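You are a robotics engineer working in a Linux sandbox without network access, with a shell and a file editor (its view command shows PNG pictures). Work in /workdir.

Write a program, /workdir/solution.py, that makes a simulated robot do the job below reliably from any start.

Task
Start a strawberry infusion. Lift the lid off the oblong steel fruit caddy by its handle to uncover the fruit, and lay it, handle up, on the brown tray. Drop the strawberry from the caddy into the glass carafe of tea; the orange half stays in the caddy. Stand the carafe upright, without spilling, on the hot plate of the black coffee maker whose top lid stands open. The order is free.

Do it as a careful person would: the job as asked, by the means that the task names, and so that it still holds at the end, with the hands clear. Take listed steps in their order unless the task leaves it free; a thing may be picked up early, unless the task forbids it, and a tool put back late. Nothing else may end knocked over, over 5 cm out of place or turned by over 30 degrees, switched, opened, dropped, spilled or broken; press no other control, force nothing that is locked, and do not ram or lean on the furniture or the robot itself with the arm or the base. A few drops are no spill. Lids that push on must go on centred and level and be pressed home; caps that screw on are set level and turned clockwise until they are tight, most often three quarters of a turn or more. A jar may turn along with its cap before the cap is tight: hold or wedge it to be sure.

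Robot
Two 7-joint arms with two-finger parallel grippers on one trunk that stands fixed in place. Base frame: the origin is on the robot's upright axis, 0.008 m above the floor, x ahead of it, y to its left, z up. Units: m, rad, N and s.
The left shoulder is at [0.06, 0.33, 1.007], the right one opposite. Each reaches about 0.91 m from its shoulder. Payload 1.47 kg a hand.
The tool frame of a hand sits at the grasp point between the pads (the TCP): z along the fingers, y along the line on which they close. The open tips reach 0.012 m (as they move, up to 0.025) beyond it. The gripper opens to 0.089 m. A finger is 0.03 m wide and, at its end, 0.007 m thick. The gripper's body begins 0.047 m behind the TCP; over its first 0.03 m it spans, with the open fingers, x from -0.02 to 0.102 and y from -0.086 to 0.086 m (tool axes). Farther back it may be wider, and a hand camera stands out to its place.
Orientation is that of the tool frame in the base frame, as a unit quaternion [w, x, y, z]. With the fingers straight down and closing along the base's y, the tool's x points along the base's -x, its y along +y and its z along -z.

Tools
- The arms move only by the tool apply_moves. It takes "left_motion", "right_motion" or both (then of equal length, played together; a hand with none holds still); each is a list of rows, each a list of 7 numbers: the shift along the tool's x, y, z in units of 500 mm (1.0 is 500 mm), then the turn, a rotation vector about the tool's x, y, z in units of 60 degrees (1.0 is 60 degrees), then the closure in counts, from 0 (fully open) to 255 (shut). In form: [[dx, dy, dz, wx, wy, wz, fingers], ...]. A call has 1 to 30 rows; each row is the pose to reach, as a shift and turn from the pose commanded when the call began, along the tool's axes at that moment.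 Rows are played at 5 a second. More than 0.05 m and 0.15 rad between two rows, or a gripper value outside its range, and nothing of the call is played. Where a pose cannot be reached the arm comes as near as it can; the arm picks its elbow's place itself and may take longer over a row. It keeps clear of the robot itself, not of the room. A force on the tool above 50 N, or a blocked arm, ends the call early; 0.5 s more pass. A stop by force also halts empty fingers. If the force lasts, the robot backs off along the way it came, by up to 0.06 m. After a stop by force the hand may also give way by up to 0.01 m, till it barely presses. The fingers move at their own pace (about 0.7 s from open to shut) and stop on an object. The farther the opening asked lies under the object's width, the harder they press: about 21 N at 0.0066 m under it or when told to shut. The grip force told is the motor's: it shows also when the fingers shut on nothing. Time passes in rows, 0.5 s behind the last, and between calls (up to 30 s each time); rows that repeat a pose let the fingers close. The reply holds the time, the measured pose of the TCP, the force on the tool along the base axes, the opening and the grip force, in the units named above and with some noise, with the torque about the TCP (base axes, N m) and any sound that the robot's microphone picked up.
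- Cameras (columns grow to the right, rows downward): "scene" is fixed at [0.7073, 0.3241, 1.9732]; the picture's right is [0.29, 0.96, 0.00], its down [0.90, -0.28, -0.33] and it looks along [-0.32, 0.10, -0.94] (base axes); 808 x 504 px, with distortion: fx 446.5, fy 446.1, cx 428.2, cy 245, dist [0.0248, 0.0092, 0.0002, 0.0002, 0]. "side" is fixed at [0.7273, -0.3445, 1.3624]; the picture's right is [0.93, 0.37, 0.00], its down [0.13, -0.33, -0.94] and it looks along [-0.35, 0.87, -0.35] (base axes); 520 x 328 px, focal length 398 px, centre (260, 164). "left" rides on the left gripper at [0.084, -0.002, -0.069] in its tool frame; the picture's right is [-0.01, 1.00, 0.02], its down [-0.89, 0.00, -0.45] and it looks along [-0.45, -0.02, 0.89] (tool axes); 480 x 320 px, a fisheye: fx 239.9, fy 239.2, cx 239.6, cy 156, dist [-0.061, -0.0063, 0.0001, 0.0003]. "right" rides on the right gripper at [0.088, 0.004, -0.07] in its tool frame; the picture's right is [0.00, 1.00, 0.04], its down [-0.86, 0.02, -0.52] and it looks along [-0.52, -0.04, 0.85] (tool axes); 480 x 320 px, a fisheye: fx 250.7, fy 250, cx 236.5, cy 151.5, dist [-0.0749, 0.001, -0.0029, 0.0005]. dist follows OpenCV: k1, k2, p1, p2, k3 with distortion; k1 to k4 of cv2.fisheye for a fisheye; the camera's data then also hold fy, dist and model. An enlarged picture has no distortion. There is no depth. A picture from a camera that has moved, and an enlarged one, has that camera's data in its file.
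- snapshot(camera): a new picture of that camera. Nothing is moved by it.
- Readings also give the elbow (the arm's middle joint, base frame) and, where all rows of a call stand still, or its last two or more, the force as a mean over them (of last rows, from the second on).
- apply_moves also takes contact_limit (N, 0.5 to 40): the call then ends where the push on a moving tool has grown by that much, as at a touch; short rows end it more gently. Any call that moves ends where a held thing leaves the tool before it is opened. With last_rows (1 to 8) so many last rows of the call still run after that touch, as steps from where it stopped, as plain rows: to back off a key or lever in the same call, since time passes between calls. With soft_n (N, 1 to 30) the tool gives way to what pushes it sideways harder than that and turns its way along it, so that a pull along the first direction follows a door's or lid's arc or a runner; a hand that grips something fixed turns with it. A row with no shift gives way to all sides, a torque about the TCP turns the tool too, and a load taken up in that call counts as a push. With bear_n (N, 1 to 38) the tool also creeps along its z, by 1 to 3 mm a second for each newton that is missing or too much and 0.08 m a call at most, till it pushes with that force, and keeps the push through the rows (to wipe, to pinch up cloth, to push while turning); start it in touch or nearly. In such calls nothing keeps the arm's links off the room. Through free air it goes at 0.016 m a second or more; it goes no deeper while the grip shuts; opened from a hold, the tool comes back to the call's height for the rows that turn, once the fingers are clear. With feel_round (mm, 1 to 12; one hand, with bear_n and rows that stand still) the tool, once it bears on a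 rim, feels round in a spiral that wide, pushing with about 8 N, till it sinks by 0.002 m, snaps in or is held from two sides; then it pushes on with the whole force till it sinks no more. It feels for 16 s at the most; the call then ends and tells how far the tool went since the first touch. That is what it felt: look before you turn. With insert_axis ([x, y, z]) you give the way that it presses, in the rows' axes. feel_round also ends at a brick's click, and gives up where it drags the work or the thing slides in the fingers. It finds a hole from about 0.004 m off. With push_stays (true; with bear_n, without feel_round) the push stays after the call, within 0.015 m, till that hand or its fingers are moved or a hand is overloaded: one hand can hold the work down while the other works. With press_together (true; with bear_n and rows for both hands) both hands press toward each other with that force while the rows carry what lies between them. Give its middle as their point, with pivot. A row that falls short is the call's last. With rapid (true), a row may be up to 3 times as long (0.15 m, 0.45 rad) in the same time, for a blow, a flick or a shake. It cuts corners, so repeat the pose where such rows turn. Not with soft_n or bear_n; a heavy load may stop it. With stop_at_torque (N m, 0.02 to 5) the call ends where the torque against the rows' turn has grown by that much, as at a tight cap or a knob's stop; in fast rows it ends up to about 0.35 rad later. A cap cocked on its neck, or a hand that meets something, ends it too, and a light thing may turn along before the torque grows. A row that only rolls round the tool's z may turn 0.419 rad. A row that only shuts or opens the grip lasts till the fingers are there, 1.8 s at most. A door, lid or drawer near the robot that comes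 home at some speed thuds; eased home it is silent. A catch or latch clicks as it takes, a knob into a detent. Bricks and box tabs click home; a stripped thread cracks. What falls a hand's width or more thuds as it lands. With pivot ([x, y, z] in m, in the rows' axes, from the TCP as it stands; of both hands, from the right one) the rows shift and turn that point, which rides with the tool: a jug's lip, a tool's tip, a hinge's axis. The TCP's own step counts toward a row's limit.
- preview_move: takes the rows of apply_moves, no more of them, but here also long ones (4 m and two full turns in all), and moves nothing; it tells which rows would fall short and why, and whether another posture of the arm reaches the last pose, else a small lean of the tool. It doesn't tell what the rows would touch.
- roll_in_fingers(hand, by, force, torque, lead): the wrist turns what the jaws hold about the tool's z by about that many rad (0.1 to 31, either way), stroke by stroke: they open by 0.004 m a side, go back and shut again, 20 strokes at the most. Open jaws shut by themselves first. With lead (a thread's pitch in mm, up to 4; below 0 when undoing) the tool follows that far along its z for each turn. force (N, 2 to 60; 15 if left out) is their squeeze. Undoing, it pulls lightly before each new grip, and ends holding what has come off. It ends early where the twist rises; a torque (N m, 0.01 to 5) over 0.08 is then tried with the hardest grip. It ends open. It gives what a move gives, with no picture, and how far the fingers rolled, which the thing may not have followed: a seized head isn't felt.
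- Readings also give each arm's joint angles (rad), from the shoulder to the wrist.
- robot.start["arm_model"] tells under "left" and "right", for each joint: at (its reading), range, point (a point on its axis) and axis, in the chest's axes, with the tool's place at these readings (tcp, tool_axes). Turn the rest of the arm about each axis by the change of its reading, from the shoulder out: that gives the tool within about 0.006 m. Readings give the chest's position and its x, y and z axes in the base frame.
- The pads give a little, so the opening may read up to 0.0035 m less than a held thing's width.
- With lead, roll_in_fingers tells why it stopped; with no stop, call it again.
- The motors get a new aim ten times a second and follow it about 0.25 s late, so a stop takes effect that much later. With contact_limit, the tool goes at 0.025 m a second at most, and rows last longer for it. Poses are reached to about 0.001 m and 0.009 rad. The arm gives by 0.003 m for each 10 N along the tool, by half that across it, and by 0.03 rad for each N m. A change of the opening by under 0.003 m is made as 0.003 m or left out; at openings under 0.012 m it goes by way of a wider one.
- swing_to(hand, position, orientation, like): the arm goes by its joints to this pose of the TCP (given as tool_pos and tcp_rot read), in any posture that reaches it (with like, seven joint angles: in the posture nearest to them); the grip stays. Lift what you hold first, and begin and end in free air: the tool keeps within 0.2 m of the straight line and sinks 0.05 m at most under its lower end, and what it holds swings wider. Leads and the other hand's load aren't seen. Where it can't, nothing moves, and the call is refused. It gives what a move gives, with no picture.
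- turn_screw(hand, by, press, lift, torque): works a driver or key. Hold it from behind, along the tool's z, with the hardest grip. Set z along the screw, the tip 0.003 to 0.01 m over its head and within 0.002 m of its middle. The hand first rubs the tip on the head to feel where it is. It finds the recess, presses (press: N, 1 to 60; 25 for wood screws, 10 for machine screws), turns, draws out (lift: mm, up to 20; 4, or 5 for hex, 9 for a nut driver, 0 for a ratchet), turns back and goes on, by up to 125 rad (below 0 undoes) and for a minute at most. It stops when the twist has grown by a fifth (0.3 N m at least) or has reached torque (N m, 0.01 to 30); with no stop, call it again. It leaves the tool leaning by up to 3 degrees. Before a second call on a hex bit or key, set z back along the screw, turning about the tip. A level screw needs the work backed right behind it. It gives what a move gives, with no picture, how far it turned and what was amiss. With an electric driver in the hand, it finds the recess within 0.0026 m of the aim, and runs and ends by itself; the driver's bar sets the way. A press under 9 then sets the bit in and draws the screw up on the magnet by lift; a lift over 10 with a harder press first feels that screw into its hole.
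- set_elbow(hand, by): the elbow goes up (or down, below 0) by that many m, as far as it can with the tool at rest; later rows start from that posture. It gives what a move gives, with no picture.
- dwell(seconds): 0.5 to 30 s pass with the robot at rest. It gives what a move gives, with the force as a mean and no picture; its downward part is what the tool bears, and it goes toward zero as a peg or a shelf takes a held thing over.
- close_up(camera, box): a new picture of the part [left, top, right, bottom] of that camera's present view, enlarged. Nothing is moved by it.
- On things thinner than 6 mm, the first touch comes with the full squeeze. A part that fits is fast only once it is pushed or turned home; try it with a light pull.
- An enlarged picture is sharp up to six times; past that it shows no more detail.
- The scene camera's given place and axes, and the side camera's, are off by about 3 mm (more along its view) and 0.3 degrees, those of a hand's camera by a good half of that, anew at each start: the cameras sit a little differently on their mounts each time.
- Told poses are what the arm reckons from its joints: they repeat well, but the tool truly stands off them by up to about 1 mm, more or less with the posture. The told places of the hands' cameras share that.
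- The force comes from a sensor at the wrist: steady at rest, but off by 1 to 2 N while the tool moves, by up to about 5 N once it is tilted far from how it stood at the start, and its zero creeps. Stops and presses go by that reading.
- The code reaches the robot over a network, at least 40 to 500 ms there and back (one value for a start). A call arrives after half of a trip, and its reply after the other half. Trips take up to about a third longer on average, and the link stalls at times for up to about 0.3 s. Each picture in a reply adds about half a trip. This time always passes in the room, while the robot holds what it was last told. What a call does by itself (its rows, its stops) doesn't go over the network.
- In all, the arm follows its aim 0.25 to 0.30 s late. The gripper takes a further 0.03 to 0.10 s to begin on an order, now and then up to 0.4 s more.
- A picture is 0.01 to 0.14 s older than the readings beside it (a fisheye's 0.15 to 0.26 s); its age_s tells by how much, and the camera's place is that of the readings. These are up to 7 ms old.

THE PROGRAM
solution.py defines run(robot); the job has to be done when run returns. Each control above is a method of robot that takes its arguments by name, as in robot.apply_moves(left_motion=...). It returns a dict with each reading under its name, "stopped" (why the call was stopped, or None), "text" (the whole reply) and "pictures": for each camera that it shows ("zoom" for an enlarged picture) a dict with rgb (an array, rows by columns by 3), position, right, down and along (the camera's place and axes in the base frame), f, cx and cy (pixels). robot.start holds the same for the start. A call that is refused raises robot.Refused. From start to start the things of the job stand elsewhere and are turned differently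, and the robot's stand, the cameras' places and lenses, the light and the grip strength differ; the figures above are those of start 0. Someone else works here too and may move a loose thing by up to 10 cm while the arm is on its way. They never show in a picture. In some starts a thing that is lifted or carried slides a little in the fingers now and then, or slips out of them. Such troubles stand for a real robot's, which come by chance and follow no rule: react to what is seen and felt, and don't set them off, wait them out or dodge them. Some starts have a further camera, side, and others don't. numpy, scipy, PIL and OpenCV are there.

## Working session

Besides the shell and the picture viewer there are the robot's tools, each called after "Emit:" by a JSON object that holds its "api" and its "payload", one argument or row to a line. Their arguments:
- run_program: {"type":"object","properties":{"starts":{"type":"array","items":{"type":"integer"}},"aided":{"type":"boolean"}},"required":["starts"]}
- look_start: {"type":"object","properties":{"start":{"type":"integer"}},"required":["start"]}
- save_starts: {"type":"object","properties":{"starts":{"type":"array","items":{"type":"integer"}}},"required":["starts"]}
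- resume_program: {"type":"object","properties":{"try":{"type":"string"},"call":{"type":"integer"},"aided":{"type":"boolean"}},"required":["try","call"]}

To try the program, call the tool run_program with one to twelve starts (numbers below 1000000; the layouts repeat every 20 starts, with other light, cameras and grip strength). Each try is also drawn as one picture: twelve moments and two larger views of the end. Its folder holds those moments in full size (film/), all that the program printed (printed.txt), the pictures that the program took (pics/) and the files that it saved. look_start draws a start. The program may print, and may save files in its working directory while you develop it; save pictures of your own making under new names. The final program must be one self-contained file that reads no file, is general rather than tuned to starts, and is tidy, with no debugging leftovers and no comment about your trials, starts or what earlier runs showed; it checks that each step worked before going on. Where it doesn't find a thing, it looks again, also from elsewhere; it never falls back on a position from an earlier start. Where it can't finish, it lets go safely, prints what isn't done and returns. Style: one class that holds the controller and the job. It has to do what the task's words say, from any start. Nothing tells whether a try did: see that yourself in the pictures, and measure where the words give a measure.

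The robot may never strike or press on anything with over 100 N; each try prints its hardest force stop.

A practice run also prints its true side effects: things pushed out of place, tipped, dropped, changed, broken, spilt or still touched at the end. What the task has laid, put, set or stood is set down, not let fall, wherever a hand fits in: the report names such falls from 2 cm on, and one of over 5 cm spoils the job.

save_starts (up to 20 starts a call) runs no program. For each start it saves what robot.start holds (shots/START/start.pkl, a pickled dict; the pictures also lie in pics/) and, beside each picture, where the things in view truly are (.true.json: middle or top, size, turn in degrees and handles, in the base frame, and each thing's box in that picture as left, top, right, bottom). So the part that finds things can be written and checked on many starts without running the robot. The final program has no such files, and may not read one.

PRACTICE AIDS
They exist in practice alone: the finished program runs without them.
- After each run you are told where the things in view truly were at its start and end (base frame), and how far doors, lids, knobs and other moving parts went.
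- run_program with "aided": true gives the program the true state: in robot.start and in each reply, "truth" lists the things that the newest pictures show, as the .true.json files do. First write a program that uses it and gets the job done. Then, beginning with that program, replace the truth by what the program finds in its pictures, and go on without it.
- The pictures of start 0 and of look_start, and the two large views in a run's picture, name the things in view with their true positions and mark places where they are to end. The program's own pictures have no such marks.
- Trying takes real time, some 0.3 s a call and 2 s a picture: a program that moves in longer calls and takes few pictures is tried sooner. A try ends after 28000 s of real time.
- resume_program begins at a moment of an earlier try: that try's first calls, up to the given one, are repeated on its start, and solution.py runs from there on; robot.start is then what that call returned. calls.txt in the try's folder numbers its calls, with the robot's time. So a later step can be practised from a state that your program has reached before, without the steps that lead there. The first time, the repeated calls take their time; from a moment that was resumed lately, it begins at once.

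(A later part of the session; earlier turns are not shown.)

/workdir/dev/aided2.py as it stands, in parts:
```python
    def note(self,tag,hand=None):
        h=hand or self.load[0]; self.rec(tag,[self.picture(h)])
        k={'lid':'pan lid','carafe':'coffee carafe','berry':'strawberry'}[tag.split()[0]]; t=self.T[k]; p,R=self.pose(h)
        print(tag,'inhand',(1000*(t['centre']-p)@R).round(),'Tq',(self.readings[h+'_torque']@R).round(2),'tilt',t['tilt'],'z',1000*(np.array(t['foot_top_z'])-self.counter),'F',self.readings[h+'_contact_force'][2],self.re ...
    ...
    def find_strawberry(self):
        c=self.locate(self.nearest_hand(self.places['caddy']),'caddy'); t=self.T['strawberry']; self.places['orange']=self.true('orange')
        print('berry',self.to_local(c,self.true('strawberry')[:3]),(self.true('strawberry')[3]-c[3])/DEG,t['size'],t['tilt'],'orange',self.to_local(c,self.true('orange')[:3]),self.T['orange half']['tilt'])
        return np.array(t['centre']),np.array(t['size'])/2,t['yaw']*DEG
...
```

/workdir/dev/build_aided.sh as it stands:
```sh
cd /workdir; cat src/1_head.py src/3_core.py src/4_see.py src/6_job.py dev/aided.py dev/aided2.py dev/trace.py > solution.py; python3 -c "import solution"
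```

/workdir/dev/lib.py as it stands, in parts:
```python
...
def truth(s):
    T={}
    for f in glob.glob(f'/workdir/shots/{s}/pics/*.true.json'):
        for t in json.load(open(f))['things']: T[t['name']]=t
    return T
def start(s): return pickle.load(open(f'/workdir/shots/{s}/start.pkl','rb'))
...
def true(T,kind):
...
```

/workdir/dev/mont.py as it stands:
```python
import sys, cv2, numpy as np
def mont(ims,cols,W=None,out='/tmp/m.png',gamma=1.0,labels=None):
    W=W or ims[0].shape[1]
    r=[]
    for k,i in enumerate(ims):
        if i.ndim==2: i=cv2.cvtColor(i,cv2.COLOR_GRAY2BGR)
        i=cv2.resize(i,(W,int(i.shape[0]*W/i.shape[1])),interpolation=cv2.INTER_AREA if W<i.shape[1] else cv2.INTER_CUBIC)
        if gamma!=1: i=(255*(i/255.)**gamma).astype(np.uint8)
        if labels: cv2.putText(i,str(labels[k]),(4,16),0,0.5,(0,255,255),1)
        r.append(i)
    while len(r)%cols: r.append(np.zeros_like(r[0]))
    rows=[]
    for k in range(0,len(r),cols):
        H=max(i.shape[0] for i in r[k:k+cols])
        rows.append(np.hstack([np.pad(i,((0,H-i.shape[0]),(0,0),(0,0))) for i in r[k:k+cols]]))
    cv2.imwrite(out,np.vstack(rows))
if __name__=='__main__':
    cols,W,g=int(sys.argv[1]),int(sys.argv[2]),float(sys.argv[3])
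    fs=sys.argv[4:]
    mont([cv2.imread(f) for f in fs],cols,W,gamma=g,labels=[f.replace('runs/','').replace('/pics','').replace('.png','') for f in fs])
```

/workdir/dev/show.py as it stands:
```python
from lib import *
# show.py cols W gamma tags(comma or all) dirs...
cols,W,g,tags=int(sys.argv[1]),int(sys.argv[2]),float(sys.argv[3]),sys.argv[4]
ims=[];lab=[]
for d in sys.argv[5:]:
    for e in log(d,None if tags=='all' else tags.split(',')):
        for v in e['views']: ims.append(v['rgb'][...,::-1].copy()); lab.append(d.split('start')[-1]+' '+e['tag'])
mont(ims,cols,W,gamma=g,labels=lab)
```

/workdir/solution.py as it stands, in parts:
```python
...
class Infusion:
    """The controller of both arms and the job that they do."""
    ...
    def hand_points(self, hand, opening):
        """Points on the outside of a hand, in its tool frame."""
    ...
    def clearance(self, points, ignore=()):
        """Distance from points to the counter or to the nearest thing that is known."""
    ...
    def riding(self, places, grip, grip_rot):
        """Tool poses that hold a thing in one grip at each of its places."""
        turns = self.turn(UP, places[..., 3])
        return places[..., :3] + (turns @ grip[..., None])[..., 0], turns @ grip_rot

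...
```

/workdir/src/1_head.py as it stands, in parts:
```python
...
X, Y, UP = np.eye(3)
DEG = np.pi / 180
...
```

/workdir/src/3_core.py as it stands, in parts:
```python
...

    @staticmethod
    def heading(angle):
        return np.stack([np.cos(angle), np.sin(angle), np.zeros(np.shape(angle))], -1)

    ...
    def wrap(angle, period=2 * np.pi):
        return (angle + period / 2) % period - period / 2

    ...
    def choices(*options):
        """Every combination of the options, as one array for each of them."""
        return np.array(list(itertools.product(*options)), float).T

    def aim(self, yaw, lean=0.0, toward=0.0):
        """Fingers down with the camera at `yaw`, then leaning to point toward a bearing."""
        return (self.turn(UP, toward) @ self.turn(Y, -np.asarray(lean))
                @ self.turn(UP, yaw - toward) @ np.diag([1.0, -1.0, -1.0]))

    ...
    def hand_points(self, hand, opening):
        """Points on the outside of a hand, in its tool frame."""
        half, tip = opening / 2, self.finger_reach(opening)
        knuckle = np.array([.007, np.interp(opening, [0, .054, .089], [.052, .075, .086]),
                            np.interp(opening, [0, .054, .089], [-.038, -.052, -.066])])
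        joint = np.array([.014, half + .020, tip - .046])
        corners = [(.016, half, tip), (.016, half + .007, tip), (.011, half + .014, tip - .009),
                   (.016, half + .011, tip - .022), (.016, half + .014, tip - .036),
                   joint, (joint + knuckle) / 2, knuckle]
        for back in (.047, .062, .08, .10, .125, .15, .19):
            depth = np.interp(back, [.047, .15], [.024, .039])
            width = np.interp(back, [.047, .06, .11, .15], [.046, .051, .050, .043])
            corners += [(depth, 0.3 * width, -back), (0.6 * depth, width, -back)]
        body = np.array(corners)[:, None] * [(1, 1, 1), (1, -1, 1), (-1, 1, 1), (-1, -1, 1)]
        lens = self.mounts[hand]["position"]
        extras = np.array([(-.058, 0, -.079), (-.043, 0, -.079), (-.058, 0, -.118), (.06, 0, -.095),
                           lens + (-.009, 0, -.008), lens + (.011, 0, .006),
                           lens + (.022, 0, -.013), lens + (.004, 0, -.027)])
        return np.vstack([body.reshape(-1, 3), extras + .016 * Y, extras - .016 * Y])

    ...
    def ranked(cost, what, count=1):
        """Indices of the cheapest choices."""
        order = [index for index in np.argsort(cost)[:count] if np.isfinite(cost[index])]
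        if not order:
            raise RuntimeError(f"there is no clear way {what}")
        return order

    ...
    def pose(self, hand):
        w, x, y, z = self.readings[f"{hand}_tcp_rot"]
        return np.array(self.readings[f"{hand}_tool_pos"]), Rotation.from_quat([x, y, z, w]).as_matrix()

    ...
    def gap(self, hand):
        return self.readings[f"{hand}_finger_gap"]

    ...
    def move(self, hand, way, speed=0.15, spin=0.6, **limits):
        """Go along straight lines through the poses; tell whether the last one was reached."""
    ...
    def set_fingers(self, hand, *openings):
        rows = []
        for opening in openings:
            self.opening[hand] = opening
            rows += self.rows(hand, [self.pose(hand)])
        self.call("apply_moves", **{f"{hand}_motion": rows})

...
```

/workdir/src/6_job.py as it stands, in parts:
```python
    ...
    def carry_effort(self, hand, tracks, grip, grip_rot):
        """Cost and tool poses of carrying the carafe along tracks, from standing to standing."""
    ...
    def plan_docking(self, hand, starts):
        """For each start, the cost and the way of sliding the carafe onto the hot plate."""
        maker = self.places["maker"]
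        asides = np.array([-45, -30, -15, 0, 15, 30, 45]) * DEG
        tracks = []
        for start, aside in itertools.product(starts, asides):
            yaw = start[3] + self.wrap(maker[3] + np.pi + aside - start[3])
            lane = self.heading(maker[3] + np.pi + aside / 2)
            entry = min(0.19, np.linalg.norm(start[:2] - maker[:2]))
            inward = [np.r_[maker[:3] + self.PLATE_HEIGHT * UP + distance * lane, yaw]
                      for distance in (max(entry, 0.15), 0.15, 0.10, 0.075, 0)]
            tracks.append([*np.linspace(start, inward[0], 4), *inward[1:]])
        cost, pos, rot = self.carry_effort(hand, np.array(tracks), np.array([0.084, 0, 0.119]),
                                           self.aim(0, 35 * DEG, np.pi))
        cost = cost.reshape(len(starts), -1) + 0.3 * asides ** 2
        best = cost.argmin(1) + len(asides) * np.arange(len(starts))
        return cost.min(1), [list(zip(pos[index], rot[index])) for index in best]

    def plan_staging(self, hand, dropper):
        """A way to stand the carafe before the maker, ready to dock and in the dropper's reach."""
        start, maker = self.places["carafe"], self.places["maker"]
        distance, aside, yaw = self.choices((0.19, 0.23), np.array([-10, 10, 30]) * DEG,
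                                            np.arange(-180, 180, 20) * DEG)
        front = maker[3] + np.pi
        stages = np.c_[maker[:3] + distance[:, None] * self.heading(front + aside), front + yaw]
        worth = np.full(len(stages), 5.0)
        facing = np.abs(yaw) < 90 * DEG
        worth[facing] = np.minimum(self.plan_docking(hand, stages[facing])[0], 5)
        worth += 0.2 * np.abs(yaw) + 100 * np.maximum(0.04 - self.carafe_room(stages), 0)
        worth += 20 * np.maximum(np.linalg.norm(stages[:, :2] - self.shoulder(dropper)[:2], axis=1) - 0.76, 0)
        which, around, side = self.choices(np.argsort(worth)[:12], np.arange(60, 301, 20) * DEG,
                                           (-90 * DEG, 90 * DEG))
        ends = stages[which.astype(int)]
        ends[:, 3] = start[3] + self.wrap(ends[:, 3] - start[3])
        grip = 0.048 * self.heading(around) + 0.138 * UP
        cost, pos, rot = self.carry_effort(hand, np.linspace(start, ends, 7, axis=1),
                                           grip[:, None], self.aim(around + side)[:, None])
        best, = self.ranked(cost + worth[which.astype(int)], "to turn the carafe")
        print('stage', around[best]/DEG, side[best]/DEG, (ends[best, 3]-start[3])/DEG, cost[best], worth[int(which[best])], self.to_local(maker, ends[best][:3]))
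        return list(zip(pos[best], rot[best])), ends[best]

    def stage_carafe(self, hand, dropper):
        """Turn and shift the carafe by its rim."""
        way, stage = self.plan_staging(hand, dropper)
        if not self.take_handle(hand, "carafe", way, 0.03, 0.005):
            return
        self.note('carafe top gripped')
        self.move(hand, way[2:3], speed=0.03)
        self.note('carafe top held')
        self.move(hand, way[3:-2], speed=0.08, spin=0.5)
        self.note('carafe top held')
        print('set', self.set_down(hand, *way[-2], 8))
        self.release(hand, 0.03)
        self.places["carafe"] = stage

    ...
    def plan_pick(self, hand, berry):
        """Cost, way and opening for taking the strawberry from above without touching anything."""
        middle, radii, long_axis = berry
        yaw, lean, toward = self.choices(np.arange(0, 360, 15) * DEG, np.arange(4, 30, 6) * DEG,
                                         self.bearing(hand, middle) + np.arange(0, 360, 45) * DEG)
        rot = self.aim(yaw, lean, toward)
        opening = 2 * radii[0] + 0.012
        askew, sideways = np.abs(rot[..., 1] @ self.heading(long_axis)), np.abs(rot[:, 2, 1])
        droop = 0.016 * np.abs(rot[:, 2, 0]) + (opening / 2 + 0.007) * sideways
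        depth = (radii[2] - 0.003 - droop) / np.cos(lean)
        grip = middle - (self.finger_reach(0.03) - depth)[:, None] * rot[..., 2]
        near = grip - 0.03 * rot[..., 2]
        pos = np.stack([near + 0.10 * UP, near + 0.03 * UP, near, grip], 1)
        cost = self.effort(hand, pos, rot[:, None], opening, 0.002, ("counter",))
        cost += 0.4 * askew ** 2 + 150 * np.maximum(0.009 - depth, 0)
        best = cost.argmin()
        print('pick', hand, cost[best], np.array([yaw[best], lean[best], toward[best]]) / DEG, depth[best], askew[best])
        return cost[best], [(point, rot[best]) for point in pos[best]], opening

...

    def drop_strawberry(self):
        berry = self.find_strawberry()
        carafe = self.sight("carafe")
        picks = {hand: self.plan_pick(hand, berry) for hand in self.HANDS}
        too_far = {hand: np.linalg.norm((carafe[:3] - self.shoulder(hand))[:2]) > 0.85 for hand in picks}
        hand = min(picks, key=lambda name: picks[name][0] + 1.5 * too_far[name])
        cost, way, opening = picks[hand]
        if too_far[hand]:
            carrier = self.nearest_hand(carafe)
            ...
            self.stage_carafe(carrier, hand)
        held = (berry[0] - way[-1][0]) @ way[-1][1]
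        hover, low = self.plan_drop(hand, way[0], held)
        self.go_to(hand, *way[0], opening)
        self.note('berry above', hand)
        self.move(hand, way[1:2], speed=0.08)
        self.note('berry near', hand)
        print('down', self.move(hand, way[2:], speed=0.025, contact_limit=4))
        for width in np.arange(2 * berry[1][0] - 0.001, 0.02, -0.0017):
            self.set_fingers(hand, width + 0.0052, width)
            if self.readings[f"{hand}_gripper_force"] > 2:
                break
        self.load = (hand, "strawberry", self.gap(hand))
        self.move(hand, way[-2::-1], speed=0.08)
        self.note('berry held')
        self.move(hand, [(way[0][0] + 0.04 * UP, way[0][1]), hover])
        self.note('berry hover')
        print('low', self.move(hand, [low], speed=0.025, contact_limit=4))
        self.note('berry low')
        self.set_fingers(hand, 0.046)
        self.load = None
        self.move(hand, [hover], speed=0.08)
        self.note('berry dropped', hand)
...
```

View /tmp/m.png

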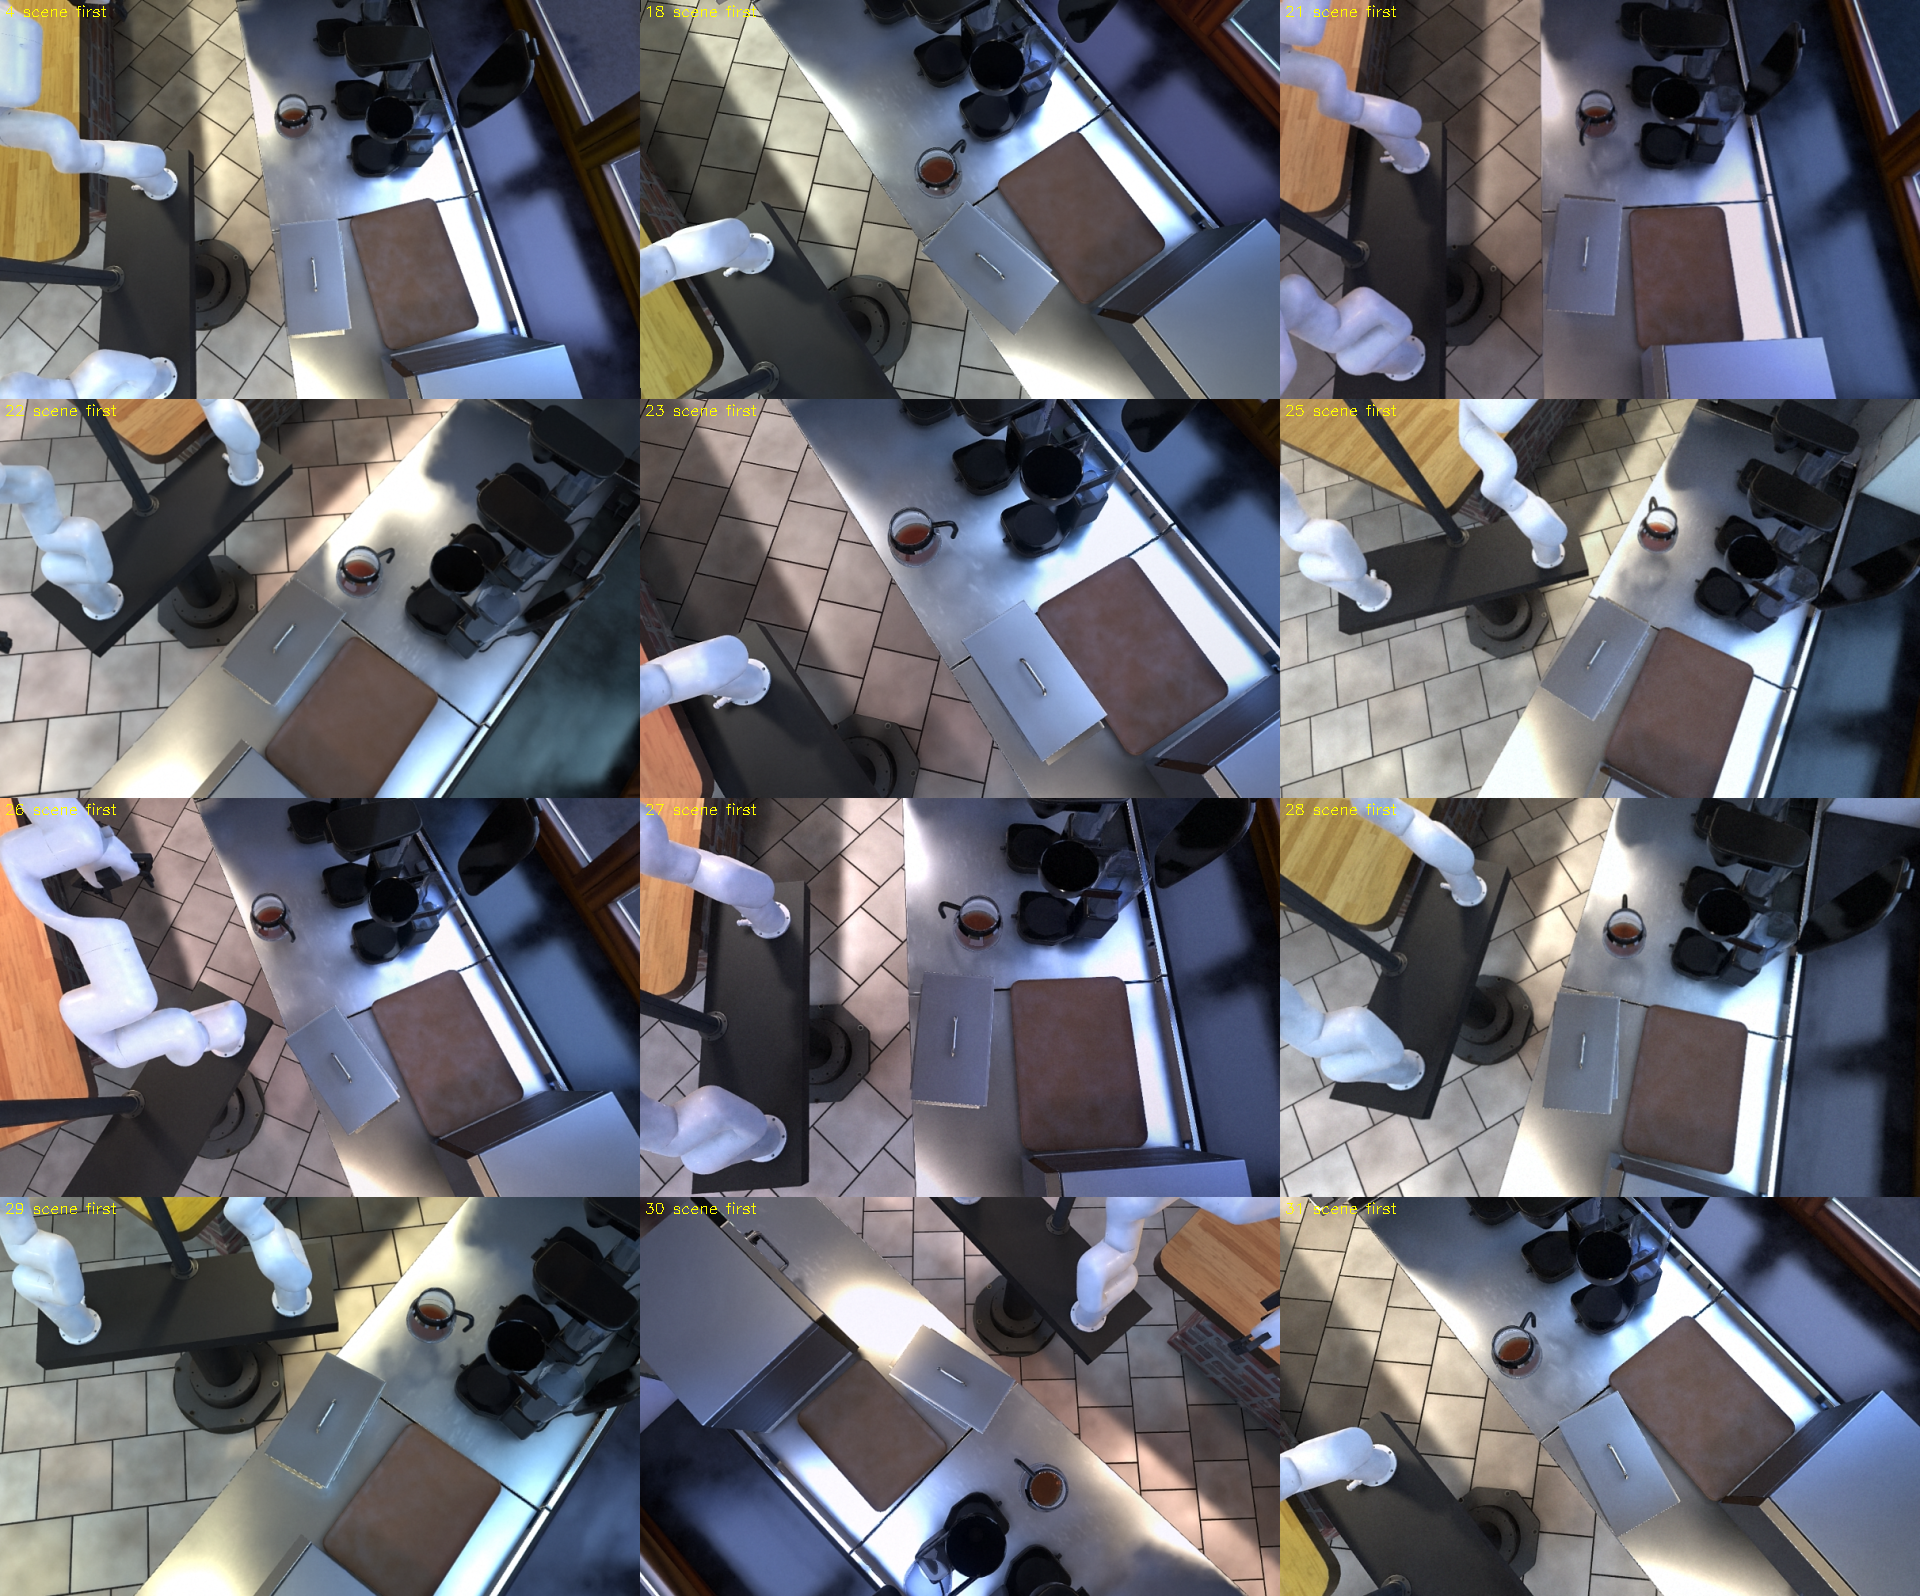

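```bash
cd /workdir && python3 - <<'E'
p='src/3_core.py'; s=open(p).read()
old=s[s.index("        for back in (.047, .062"):s.index("    @staticmethod\n    def finger_reach")]
new='''        for back in (.047, .058, .069, .08, .10, .125, .15, .19):
            depth = np.interp(back, [.047, .15], [.026, .039])
            width = np.interp(back, [.047, .06, .11, .15], [.046, .051, .050, .043])
            corners += [(depth, 0.4 * width, -back), (0.7 * depth, width, -back)]
        body = np.array(corners)[:, None] * [(1, 1, 1), (1, -1, 1), (-1, 1, 1), (-1, -1, 1)]
        lens = self.mounts[hand]["position"]
        extras = np.array([(-.058, 0, -.079), (-.043, 0, -.079), (-.058, 0, -.098), (-.058, 0, -.118),
                           *np.linspace((.032, 0, -.048), lens + (.009, 0, .006), 6),
                           lens + (.018, 0, .004), lens + (.024, 0, -.013), lens + (.004, 0, -.027)])
        return np.vstack([body.reshape(-1, 3), extras + .018 * Y, extras, extras - .018 * Y])

'''
s=s.replace(old,new).replace("joint, (joint + knuckle) / 2, knuckle]","joint, (joint + knuckle) / 2, knuckle, knuckle - (0, .004, .014)]"); open(p,'w').write(s)
p='src/6_job.py'; s=open(p).read()
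s=s.replace("np.array([0.084, 0, 0.119])","np.array([0.076, 0, 0.117])")
old=s[s.index("        which, around, side = self.choices("):s.index("        print('stage'")]
new='''        which, around, side = self.choices(np.argsort(worth)[:15], np.r_[0, 60:301:30] * DEG, (0, np.pi))
        ends = stages[which.astype(int)]
        ends[:, 3] = start[3] + self.wrap(ends[:, 3] - start[3])
        by_rim = around > 0
        grip = np.where(by_rim[:, None], 0.048 * self.heading(around) + 0.132 * UP, (0.0705, 0, 0.115))
        cost, pos, rot = self.carry_effort(hand, np.linspace(start, ends, 7, axis=1), grip[:, None],
                                           self.aim(around + side + by_rim * 90 * DEG)[:, None])
        best, = self.ranked(cost + worth[which.astype(int)] + by_rim, "to turn the carafe")
'''
s=s.replace(old,new).replace('way, 0.03, 0.005)','way, 0.035, 0.0105)')
s=s.replace("opening = 2 * radii[0] + 0.012\n","opening = 2 * radii[0] + 0.009\n")
s=s.replace("pos = np.stack([near + 0.10 * UP, near + 0.03 * UP, near, grip], 1)","pos = np.stack([near + 0.10 * UP, near + 0.03 * UP, near, (near + grip) / 2, grip], 1)")
s=s.replace("cost += 0.4 * askew ** 2 +","cost += 0.8 * askew ** 2 +")
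old=s[s.index("        for width in np.arange(2 * berry"):s.index("        self.note('berry held')")]
new='''        self.squeeze(hand, 2 * berry[1][0] - 0.001)
        pos, rot = self.pose(hand)
        for lift in (0.002, 0.004, 0.008):
            self.move(hand, [(pos + lift * UP, rot)])
            self.squeeze(hand, self.opening[hand] - 0.0032, 0)
        self.load = (hand, "strawberry", self.gap(hand))
        self.move(hand, way[-3::-1], speed=0.08)
'''
s=s.replace(old,new)
s=s.replace("    def drop_strawberry(self):",'''    def squeeze(self, hand, first, slack=0.0052):
        for width in np.arange(first, 0.02, -0.0017 if slack else -0.0032):
            if self.readings[f"{hand}_gripper_force"] > (3 if slack else 1.5):
                break
            self.set_fingers(hand, width + slack, width)

    def drop_strawberry(self):''')
open(p,'w').write(s)
p='dev/aided2.py'; s=open(p).read()
s=s.replace("self.places['orange']=self.true('orange')\n","self.places['orange']=self.true('orange')\n")
open(p,'w').write(s)
E
sh dev/build_aided.sh
```

```text
(no output)
```

Emit:
{"api": "run_program", "payload": {
  "starts": [32,33,34,35,36,37,39,41,43,49],
  "aided": true
}}

```text
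start 32: the program ran to its end; ended at 298 s after 192 calls; force stops 0; side effects: none; picture: runs/015_start32/film.png
truly, at the start (base frame, m): pan lid middle [0.602, -0.17, 0.973], turned -13.0 degrees; serving tray middle [0.88, -0.23, 0.865], turned 81.0 degrees; coffee carafe middle [0.673, 0.115, 0.923], turned -67.0 degrees; front coffee maker hot plate top [0.898, 0.174, 0.89], turned -104.0 degrees; food pan middle [0.604, -0.174, 0.906], turned -11.0 degrees
truly, at the end (base frame, m): pan lid middle [0.881, -0.23, 0.883], turned -10.0 degrees; serving tray middle [0.88, -0.23, 0.865], turned 81.0 degrees; strawberry middle [0.719, 0.269, 0.878], turned 117.0 degrees; coffee carafe middle [0.666, 0.272, 0.923], turned -14.0 degrees; front coffee maker hot plate top [0.898, 0.174, 0.89], turned -104.0 degrees
truly, parts that move: middle coffee maker lid turns from 0 (shut) to 100 (open) degrees: -0 at the start, -0 to -0 on the way, -0 at the end; front coffee maker switch turns from 0 (shut) to 44 (open) degrees: -0 at the start, -0 to -0 on the way, -0 at the end; middle coffee maker switch turns from 0 (shut) to 44 (open) degrees: -0 at the start, -0 to -0 on the way, -0 at the end; front coffee maker lid turns from 0 (shut) to 100 (open) degrees: 100 at the start, 100 to 100 on the way, 100 at the end; microwave door turns from 0 (shut) to 95 (open) degrees: 0 at the start, 0 to 0 on the way, 0 at the end; microwave counter left sliding door slides from 0 (shut) to 354 (open) mm: 0 at the start, 0 to 0 on the way, 0 at the end

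start 33: the program ran to its end; ended at 252 s after 195 calls; force stops 0; side effects: none; picture: runs/015_start33/film.png
truly, at the start (base frame, m): pan lid middle [0.623, -0.024, 0.967], turned 8.0 degrees; serving tray middle [0.896, -0.099, 0.859], turned 89.0 degrees; coffee carafe middle [0.655, 0.266, 0.917], turned -123.0 degrees; front coffee maker hot plate top [0.888, 0.315, 0.884], turned -100.0 degrees; food pan middle [0.619, -0.016, 0.9], turned 7.0 degrees
truly, at the end (base frame, m): pan lid middle [0.885, -0.098, 0.876], turned -2.0 degrees; serving tray middle [0.896, -0.099, 0.859], turned 89.0 degrees; strawberry middle [0.697, 0.41, 0.866], turned -167.0 degrees; coffee carafe middle [0.65, 0.397, 0.917], turned -10.0 degrees; front coffee maker hot plate top [0.888, 0.315, 0.884], turned -100.0 degrees
truly, parts that move: middle coffee maker lid turns from 0 (shut) to 100 (open) degrees: -0 at the start, -0 to -0 on the way, -0 at the end; front coffee maker switch turns from 0 (shut) to 44 (open) degrees: -0 at the start, -0 to -0 on the way, -0 at the end; middle coffee maker switch turns from 0 (shut) to 44 (open) degrees: -0 at the start, -0 to -0 on the way, -0 at the end; front coffee maker lid turns from 0 (shut) to 100 (open) degrees: 100 at the start, 100 to 100 on the way, 100 at the end; microwave door turns from 0 (shut) to 95 (open) degrees: 0 at the start, 0 to 0 on the way, 0 at the end; microwave counter left sliding door slides from 0 (shut) to 354 (open) mm: 0 at the start, 0 to 0 on the way, 0 at the end

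start 34: the program ran to its end; ended at 242 s after 192 calls; force stops 0; side effects: none; picture: runs/015_start34/film.png
truly, at the start (base frame, m): pan lid middle [0.494, 0.434, 0.987], turned 45.0 degrees; serving tray middle [0.717, 0.634, 0.878], turned 136.0 degrees; coffee carafe middle [0.164, 0.694, 0.937], turned -112.0 degrees; front coffee maker hot plate top [0.369, 0.861, 0.904], turned -48.0 degrees
truly, at the end (base frame, m): pan lid middle [0.719, 0.635, 0.896], turned 46.0 degrees; serving tray middle [0.717, 0.634, 0.878], turned 136.0 degrees; strawberry middle [0.232, 0.622, 0.887], turned 78.0 degrees; coffee carafe middle [0.157, 0.725, 0.937], turned 42.0 degrees; front coffee maker hot plate top [0.369, 0.861, 0.904], turned -48.0 degrees
truly, parts that move: middle coffee maker lid turns from 0 (shut) to 100 (open) degrees: -0 at the start, -0 to -0 on the way, -0 at the end; front coffee maker switch turns from 0 (shut) to 44 (open) degrees: -0 at the start, -0 to -0 on the way, -0 at the end; front coffee maker lid turns from 0 (shut) to 100 (open) degrees: 100 at the start, 100 to 100 on the way, 100 at the end; middle coffee maker switch turns from 0 (shut) to 44 (open) degrees: -0 at the start, -0 to -0 on the way, -0 at the end; microwave door turns from 0 (shut) to 95 (open) degrees: 0 at the start, 0 to 0 on the way, 0 at the end; microwave counter left sliding door slides from 0 (shut) to 354 (open) mm: 0 at the start, 0 to 0 on the way, 0 at the end

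start 35: the program ran to its end; ended at 231 s after 193 calls; force stops 0; side effects: none; picture: runs/015_start35/film.png
truly, at the start (base frame, m): pan lid middle [0.598, -0.152, 0.977], turned -3.0 degrees; serving tray middle [0.902, -0.224, 0.87], turned 86.0 degrees; coffee carafe middle [0.657, 0.203, 0.927], turned -107.0 degrees; front coffee maker hot plate top [0.911, 0.175, 0.894], turned -103.0 degrees
truly, at the end (base frame, m): pan lid middle [0.904, -0.224, 0.887], turned -5.0 degrees; serving tray middle [0.902, -0.224, 0.87], turned 86.0 degrees; strawberry middle [0.73, 0.267, 0.881], turned 137.0 degrees; coffee carafe middle [0.677, 0.27, 0.927], turned -13.0 degrees; front coffee maker hot plate top [0.911, 0.175, 0.894], turned -103.0 degrees
truly, parts that move: middle coffee maker lid turns from 0 (shut) to 100 (open) degrees: -0 at the start, -0 to -0 on the way, -0 at the end; front coffee maker switch turns from 0 (shut) to 44 (open) degrees: -0 at the start, -0 to -0 on the way, -0 at the end; middle coffee maker switch turns from 0 (shut) to 44 (open) degrees: -0 at the start, -0 to -0 on the way, -0 at the end; front coffee maker lid turns from 0 (shut) to 100 (open) degrees: 100 at the start, 100 to 100 on the way, 100 at the end; microwave door turns from 0 (shut) to 95 (open) degrees: 0 at the start, 0 to 0 on the way, 0 at the end; microwave counter left sliding door slides from 0 (shut) to 354 (open) mm: 0 at the start, 0 to 0 on the way, 0 at the end

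start 36: the program ran to its end; ended at 235 s after 190 calls; force stops 0; side effects: none; picture: runs/015_start36/film.png
truly, at the start (base frame, m): pan lid middle [0.506, 0.394, 0.967], turned 58.0 degrees; serving tray middle [0.736, 0.612, 0.859], turned 135.0 degrees; coffee carafe middle [0.09, 0.721, 0.918], turned 25.0 degrees; front coffee maker hot plate top [0.404, 0.837, 0.884], turned -49.0 degrees
truly, at the end (base frame, m): pan lid middle [0.737, 0.612, 0.877], turned 45.0 degrees; serving tray middle [0.736, 0.612, 0.859], turned 135.0 degrees; strawberry middle [0.21, 0.758, 0.87], turned -145.0 degrees; coffee carafe middle [0.19, 0.705, 0.918], turned 41.0 degrees; front coffee maker hot plate top [0.404, 0.837, 0.884], turned -49.0 degrees
truly, parts that move: middle coffee maker lid turns from 0 (shut) to 100 (open) degrees: -0 at the start, -0 to -0 on the way, -0 at the end; front coffee maker switch turns from 0 (shut) to 44 (open) degrees: -0 at the start, -0 to -0 on the way, -0 at the end; middle coffee maker switch turns from 0 (shut) to 44 (open) degrees: -0 at the start, -0 to -0 on the way, -0 at the end; front coffee maker lid turns from 0 (shut) to 100 (open) degrees: 100 at the start, 100 to 100 on the way, 100 at the end; microwave door turns from 0 (shut) to 95 (open) degrees: 0 at the start, 0 to 0 on the way, 0 at the end; microwave counter left sliding door slides from 0 (shut) to 354 (open) mm: 0 at the start, 0 to 0 on the way, 0 at the end; back coffee maker switch turns from 0 (shut) to 44 (open) degrees: -0 at the start, -0 to -0 on the way, -0 at the end

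start 37: the program ran to its end; ended at 242 s after 191 calls; force stops 0; side effects: none; picture: runs/015_start37/film.png
truly, at the start (base frame, m): pan lid middle [0.39, 0.472, 0.981], turned 62.0 degrees; serving tray middle [0.642, 0.651, 0.874], turned 134.0 degrees; coffee carafe middle [0.212, 0.697, 0.932], turned -105.0 degrees; front coffee maker hot plate top [0.325, 0.902, 0.898], turned -53.0 degrees; food pan middle [0.384, 0.476, 0.915], turned 60.0 degrees
truly, at the end (base frame, m): pan lid middle [0.642, 0.652, 0.892], turned 44.0 degrees; serving tray middle [0.642, 0.651, 0.874], turned 134.0 degrees; strawberry middle [0.145, 0.775, 0.884], turned -175.0 degrees; coffee carafe middle [0.102, 0.785, 0.932], turned 37.0 degrees; front coffee maker hot plate top [0.325, 0.902, 0.898], turned -53.0 degrees
truly, parts that move: middle coffee maker lid turns from 0 (shut) to 100 (open) degrees: -0 at the start, -0 to -0 on the way, -0 at the end; front coffee maker switch turns from 0 (shut) to 44 (open) degrees: -0 at the start, -0 to -0 on the way, -0 at the end; front coffee maker lid turns from 0 (shut) to 100 (open) degrees: 100 at the start, 100 to 100 on the way, 100 at the end; middle coffee maker switch turns from 0 (shut) to 44 (open) degrees: -0 at the start, -0 to -0 on the way, -0 at the end; microwave door turns from 0 (shut) to 95 (open) degrees: 0 at the start, 0 to 0 on the way, 0 at the end; microwave counter left sliding door slides from 0 (shut) to 354 (open) mm: 0 at the start, 0 to 0 on the way, 0 at the end

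start 39: the program ran to its end; ended at 272 s after 190 calls; force stops 0; side effects: none; picture: runs/015_start39/film.png
truly, at the start (base frame, m): pan lid middle [0.499, 0.431, 0.977], turned 60.0 degrees; serving tray middle [0.718, 0.624, 0.87], turned 140.0 degrees; coffee carafe middle [0.1, 0.733, 0.927], turned 41.0 degrees; front coffee maker hot plate top [0.398, 0.865, 0.894], turned -49.0 degrees; food pan middle [0.495, 0.427, 0.91], turned 59.0 degrees
truly, at the end (base frame, m): pan lid middle [0.718, 0.624, 0.888], turned 49.0 degrees; serving tray middle [0.718, 0.624, 0.87], turned 140.0 degrees; strawberry middle [0.237, 0.761, 0.88], turned 124.0 degrees; coffee carafe middle [0.184, 0.733, 0.927], turned 41.0 degrees; front coffee maker hot plate top [0.398, 0.865, 0.894], turned -49.0 degrees
truly, parts that move: middle coffee maker lid turns from 0 (shut) to 100 (open) degrees: -0 at the start, -0 to -0 on the way, -0 at the end; front coffee maker switch turns from 0 (shut) to 44 (open) degrees: -0 at the start, -0 to -0 on the way, -0 at the end; middle coffee maker switch turns from 0 (shut) to 44 (open) degrees: -0 at the start, -0 to -0 on the way, -0 at the end; front coffee maker lid turns from 0 (shut) to 100 (open) degrees: 100 at the start, 100 to 100 on the way, 100 at the end; microwave door turns from 0 (shut) to 95 (open) degrees: 0 at the start, 0 to 0 on the way, 0 at the end; microwave counter left sliding door slides from 0 (shut) to 354 (open) mm: 0 at the start, 0 to 0 on the way, 0 at the end; back coffee maker switch turns from 0 (shut) to 44 (open) degrees: -0 at the start, -0 to -0 on the way, -0 at the end

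start 41: the program ran to its end; ended at 235 s after 193 calls; force stops 0; side effects: none; picture: runs/015_start41/film.png
truly, at the start (base frame, m): pan lid middle [0.619, -0.144, 0.979], turned -11.0 degrees; serving tray middle [0.888, -0.21, 0.871], turned 86.0 degrees; coffee carafe middle [0.687, 0.288, 0.929], turned 58.0 degrees; front coffee maker hot plate top [0.901, 0.201, 0.896], turned -103.0 degrees
truly, at the end (base frame, m): pan lid middle [0.89, -0.21, 0.889], turned -5.0 degrees; serving tray middle [0.888, -0.21, 0.871], turned 86.0 degrees; strawberry middle [0.655, 0.195, 0.883], turned -19.0 degrees; coffee carafe middle [0.65, 0.218, 0.929], turned -13.0 degrees; front coffee maker hot plate top [0.901, 0.201, 0.896], turned -103.0 degrees
truly, parts that move: middle coffee maker lid turns from 0 (shut) to 100 (open) degrees: -0 at the start, -0 to -0 on the way, -0 at the end; front coffee maker switch turns from 0 (shut) to 44 (open) degrees: -0 at the start, -0 to -0 on the way, -0 at the end; middle coffee maker switch turns from 0 (shut) to 44 (open) degrees: -0 at the start, -0 to -0 on the way, -0 at the end; front coffee maker lid turns from 0 (shut) to 100 (open) degrees: 100 at the start, 100 to 100 on the way, 100 at the end; microwave door turns from 0 (shut) to 95 (open) degrees: 0 at the start, 0 to 0 on the way, 0 at the end

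start 43: the program ran to its end; ended at 298 s after 221 calls; force stops 0; side effects: none; picture: runs/015_start43/film.png
truly, at the start (base frame, m): pan lid middle [0.639, -0.144, 0.98], turned -5.0 degrees; serving tray middle [0.886, -0.242, 0.873], turned 82.0 degrees; coffee carafe middle [0.657, 0.297, 0.931], turned 150.0 degrees; front coffee maker hot plate top [0.915, 0.154, 0.898], turned -105.0 degrees; food pan middle [0.635, -0.158, 0.914], turned -6.0 degrees
truly, at the end (base frame, m): pan lid middle [0.886, -0.242, 0.891], turned -9.0 degrees; serving tray middle [0.886, -0.242, 0.873], turned 82.0 degrees; strawberry middle [0.713, 0.098, 0.885], turned -37.0 degrees; coffee carafe middle [0.672, 0.101, 0.931], turned -15.0 degrees; front coffee maker hot plate top [0.915, 0.154, 0.898], turned -105.0 degrees
truly, parts that move: middle coffee maker lid turns from 0 (shut) to 100 (open) degrees: -0 at the start, -0 to -0 on the way, -0 at the end; front coffee maker switch turns from 0 (shut) to 44 (open) degrees: -0 at the start, -0 to -0 on the way, -0 at the end; middle coffee maker switch turns from 0 (shut) to 44 (open) degrees: -0 at the start, -0 to -0 on the way, -0 at the end; front coffee maker lid turns from 0 (shut) to 100 (open) degrees: 100 at the start, 100 to 100 on the way, 100 at the end; microwave door turns from 0 (shut) to 95 (open) degrees: 0 at the start, 0 to 0 on the way, 0 at the end; back coffee maker switch turns from 0 (shut) to 44 (open) degrees: -0 at the start, -0 to -0 on the way, -0 at the end

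start 49: the program ran to its end; ended at 244 s after 192 calls; force stops 0; side effects: none; picture: runs/015_start49/film.png
truly, at the start (base frame, m): pan lid middle [0.528, 0.377, 0.967], turned 52.0 degrees; serving tray middle [0.788, 0.56, 0.859], turned 134.0 degrees; coffee carafe middle [0.28, 0.729, 0.917], turned -118.0 degrees; front coffee maker hot plate top [0.481, 0.823, 0.884], turned -55.0 degrees
truly, at the end (base frame, m): pan lid middle [0.788, 0.559, 0.877], turned 43.0 degrees; serving tray middle [0.788, 0.56, 0.859], turned 134.0 degrees; strawberry middle [0.254, 0.72, 0.87], turned -22.0 degrees; coffee carafe middle [0.255, 0.714, 0.917], turned 35.0 degrees; front coffee maker hot plate top [0.481, 0.823, 0.884], turned -55.0 degrees
truly, parts that move: middle coffee maker lid turns from 0 (shut) to 100 (open) degrees: -0 at the start, -0 to -0 on the way, -0 at the end; front coffee maker switch turns from 0 (shut) to 44 (open) degrees: -0 at the start, -0 to -0 on the way, -0 at the end; front coffee maker lid turns from 0 (shut) to 100 (open) degrees: 100 at the start, 100 to 100 on the way, 100 at the end; middle coffee maker switch turns from 0 (shut) to 44 (open) degrees: -0 at the start, -0 to -0 on the way, -0 at the end; microwave door turns from 0 (shut) to 95 (open) degrees: 0 at the start, 0 to 0 on the way, 0 at the end; microwave counter left sliding door slides from 0 (shut) to 354 (open) mm: 0 at the start, 0 to 0 on the way, 0 at the end; back coffee maker switch turns from 0 (shut) to 44 (open) degrees: -0 at the start, -0 to -0 on the way, -0 at the end
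```

```bash
cd /workdir && for s in 32 33 34 35 36 37 39 41 43 49; do f=runs/015_start$s/printed.txt; echo -n "== $s "; grep -E "^berry \[" $f | cut -c1-34 | tr '\n' ' '; grep -E "^pick" $f | awk '{printf "%s %s ask %.2f | ",$2,substr($3,1,4),$NF}'; grep -E "^down" $f | tr '\n' ' '; grep -E "^berry (held|low)" $f | awk '{printf "%s %s ; ",$(NF-1),$NF}'; echo; grep "^dock" $f | cut -c11-15 | tr '\n' ' '; grep "^carafe top held" $f | sed 's/.*tilt \([0-9]*\).*/\1/' | tr '\n' ' '; grep "^stage" $f | awk '{printf "[%d] ",$2}'; echo; grep -E "left the tool|Error|set False|MOVED.*(tray|pan|orange)" $f | cut -c1-100; done; sed -n '/^down/,/^berry low/p' runs/015_start34/printed.txt | sed 's/ q \[.*//' | cut -c1-130
```

```text
== 32 berry [-0.021  0.054  0.004] 0.999 left 0.91 ask 0.34 | right 0.34 ask 0.09 | down True 4.1 0.0316 ; 4.0 0.0316 ; 
inf inf inf inf 0 1 1 0 0 0 0 0 [0] [0] [0] [0] 
== 33 berry [-0.011  0.041  0.004] -5.00 left 0.64 ask 0.53 | right 0.63 ask 0.03 | down True 4.9 0.03 ; 5.7 0.03 ; 
inf inf inf inf 1 0 0 0 0 0 0 0 [0] [0] [0] [0] 
  STOP stopped in row 2 (right hand): the held thing left the tool; the commanded 
== 34 berry [0.008 0.086 0.004] 3.999999 left 1.06 ask 0.66 | right inf ask 0.75 | down True 4.4 0.0332 ; 0.0 0.0316 ; 
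inf inf inf inf 1 4 0 1 0 0 3 3 [0] [0] [0] [0] 
  STOP stopped in row 2 (left hand): the held thing left the tool; the commanded p
  STOP stopped in row 11 (left hand): the held thing left the tool; the commanded 
set False
== 35 berry [0.009 0.088 0.004] 6.0 [0.0 left inf ask 0.14 | right 1.15 ask 0.61 | down True 6.2 0.0304 ; 6.2 0.0304 ; 
inf inf inf inf 0 1 0 0 0 1 0 1 [0] [0] [0] [0] 
== 36 berry [-0.001  0.048  0.004] 5.999 left 0.54 ask 0.18 | right inf ask 0.90 | down True 2.4 0.032 ; 2.8 0.032 ; 
inf inf inf inf 0 1 0 0 0 0 1 0 [0] [0] [0] [0] 
  STOP stopped in row 2 (left hand): the held thing left the tool; the commanded p
== 37 berry [-0.015  0.052  0.004] -3.99 left 0.53 ask 0.07 | right inf ask 0.83 | down True 5.0 0.0315 ; 5.3 0.0315 ; 
inf inf inf inf 1 1 0 0 1 1 0 0 [0] [0] [0] [0] 
== 39 berry [-0.015  0.048  0.004] 4.999 left 0.63 ask 0.06 | right inf ask 0.90 | down True 3.6 0.0317 ; 3.5 0.0317 ; 
inf inf inf inf 1 0 0 0 1 0 0 0 [0] [0] [0] [0] 
== 41 berry [-0.015  0.063  0.004] 5.000 left 0.83 ask 0.37 | right 0.69 ask 0.11 | down True 4.0 0.0312 ; 4.0 0.0308 ; 
inf inf inf inf 1 0 0 0 0 0 1 0 [0] [0] [0] [0] 
== 43 berry [-0.001  0.087  0.004] -6.0  left inf ask 0.21 | right 1.29 ask 0.55 | down True 4.4 0.0325 ; 5.0 0.0325 ; 
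inf inf inf inf 0 0 1 0 0 0 1 1 0 0 [0] [0] [0] [0] [0] 
== 49 berry [-0.005  0.075  0.004] 3.000 left 0.70 ask 0.56 | right inf ask 0.83 | down True 4.2 0.0312 ; 3.7 0.0312 ; 
inf inf inf inf 1 0 0 0 0 1 1 1 [0] [0] [0] [0] 
down True
  .66.5 apply l 2 [0.446 0.494 0.906] F [0.0, 0.0, 0.1] gap 0.0384 0.0
  .67.7 apply l 2 [0.446 0.494 0.905] F [-0.2, -0.1, 0.0] gap 0.0364 0.0
  .69.5 apply l 2 [0.446 0.494 0.905] F [0.0, 0.2, 0.2] gap 0.0348 0.1
  STOP stopped in row 2 (left hand): the held thing left the tool; the commanded p
  .70.9 apply l 2 [0.446 0.494 0.905] F [-0.1, 0.2, 0.8] gap 0.0332 3.5
  .71.7 apply l 1 [0.446 0.494 0.907] F [-0.2, 0.1, 0.1] gap 0.0332 3.9
  .72.5 apply l 1 [0.446 0.495 0.909] F [-0.2, 0.0, -0.1] gap 0.0332 3.9
  MOVED 73.4 strawberry [0. 0. 4.] 0.0 hands [0.02, 0.98]
  .73.4 apply l 1 [0.446 0.494 0.913] F [0.0, -0.3, 0.0] gap 0.0332 3.7
  .75.8 apply l 9 [0.449 0.489 1.035] F [0.0, 0.2, -0.1] gap 0.0332 3.6
berry held inhand [-0. -4. 17.] Tq [-0.01 -0.02 -0.02] tilt 1 z [133. 163.] F 0.0 4.4 0.0332
  .79.7 apply l 14 [0.245 0.616 1.086] F [0.2, 0.1, 0.2] gap 0.0316 0.1
  STOP stopped in row 11 (left hand): the held thing left the tool; the commanded 
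  NOTE heard thud
berry hover inhand [ -1.  -9. 199.] Tq [-0.01 -0.   -0.01] tilt 105 z [-6. 40.] F 0.2 0.0 0.0316
  .86.6 apply l 25 [0.155 0.673 1.027] F [-0.2, 0.1, 0.2] gap 0.0316 0.0
low True
berry low inhand [-69.  62. 140.] Tq [-0.03  0.   -0.  ] tilt 105 z [-6. 40.] F 0.1 0.0 0.0316
```

```bash
cd /workdir && python3 - <<'E'
import sys; sys.path.insert(0,'dev')
from lib import *
import solution as S
from solution import DEG,UP
class R: start=start(16)
d=S.Infusion(R); T=truth(16); m=true(T,'maker'); d.places={'maker':m}; d.counter=m[2]
for lean,r,z in ((35,76,117),(37,77,117),(38,77.5,117)):
    pos,rot=d.riding(np.r_[m[:3]+0.037*UP,m[3]+np.pi+0.4],np.array([r,0,z])/1e3,d.aim(0,lean*DEG,np.pi))
    P=d.hand_points('left',0.04); cl=d.clearance(pos+P@rot.T); o=np.argsort(cl)[:4]
    print([(P[i].round(3).tolist(),round(float(cl[i]),4)) for i in o])
E
cd dev; python3 show.py 4 480 0.55 "maker" ../runs/010_start{21,25} ../runs/015_start{33,37}
```

```text
[([-0.058, 0.0, -0.079], 0.0078), ([-0.058, 0.018, -0.079], 0.01), ([-0.058, -0.018, -0.079], 0.01), ([-0.058, 0.0, -0.098], 0.0187)]
[([-0.058, 0.0, -0.079], 0.0122), ([-0.058, 0.018, -0.079], 0.0143), ([-0.058, -0.018, -0.079], 0.0143), ([-0.058, 0.0, -0.098], 0.0237)]
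[([-0.058, 0.0, -0.079], 0.0144), ([-0.058, 0.018, -0.079], 0.0164), ([-0.058, -0.018, -0.079], 0.0164), ([-0.058, 0.0, -0.098], 0.0261)]
```

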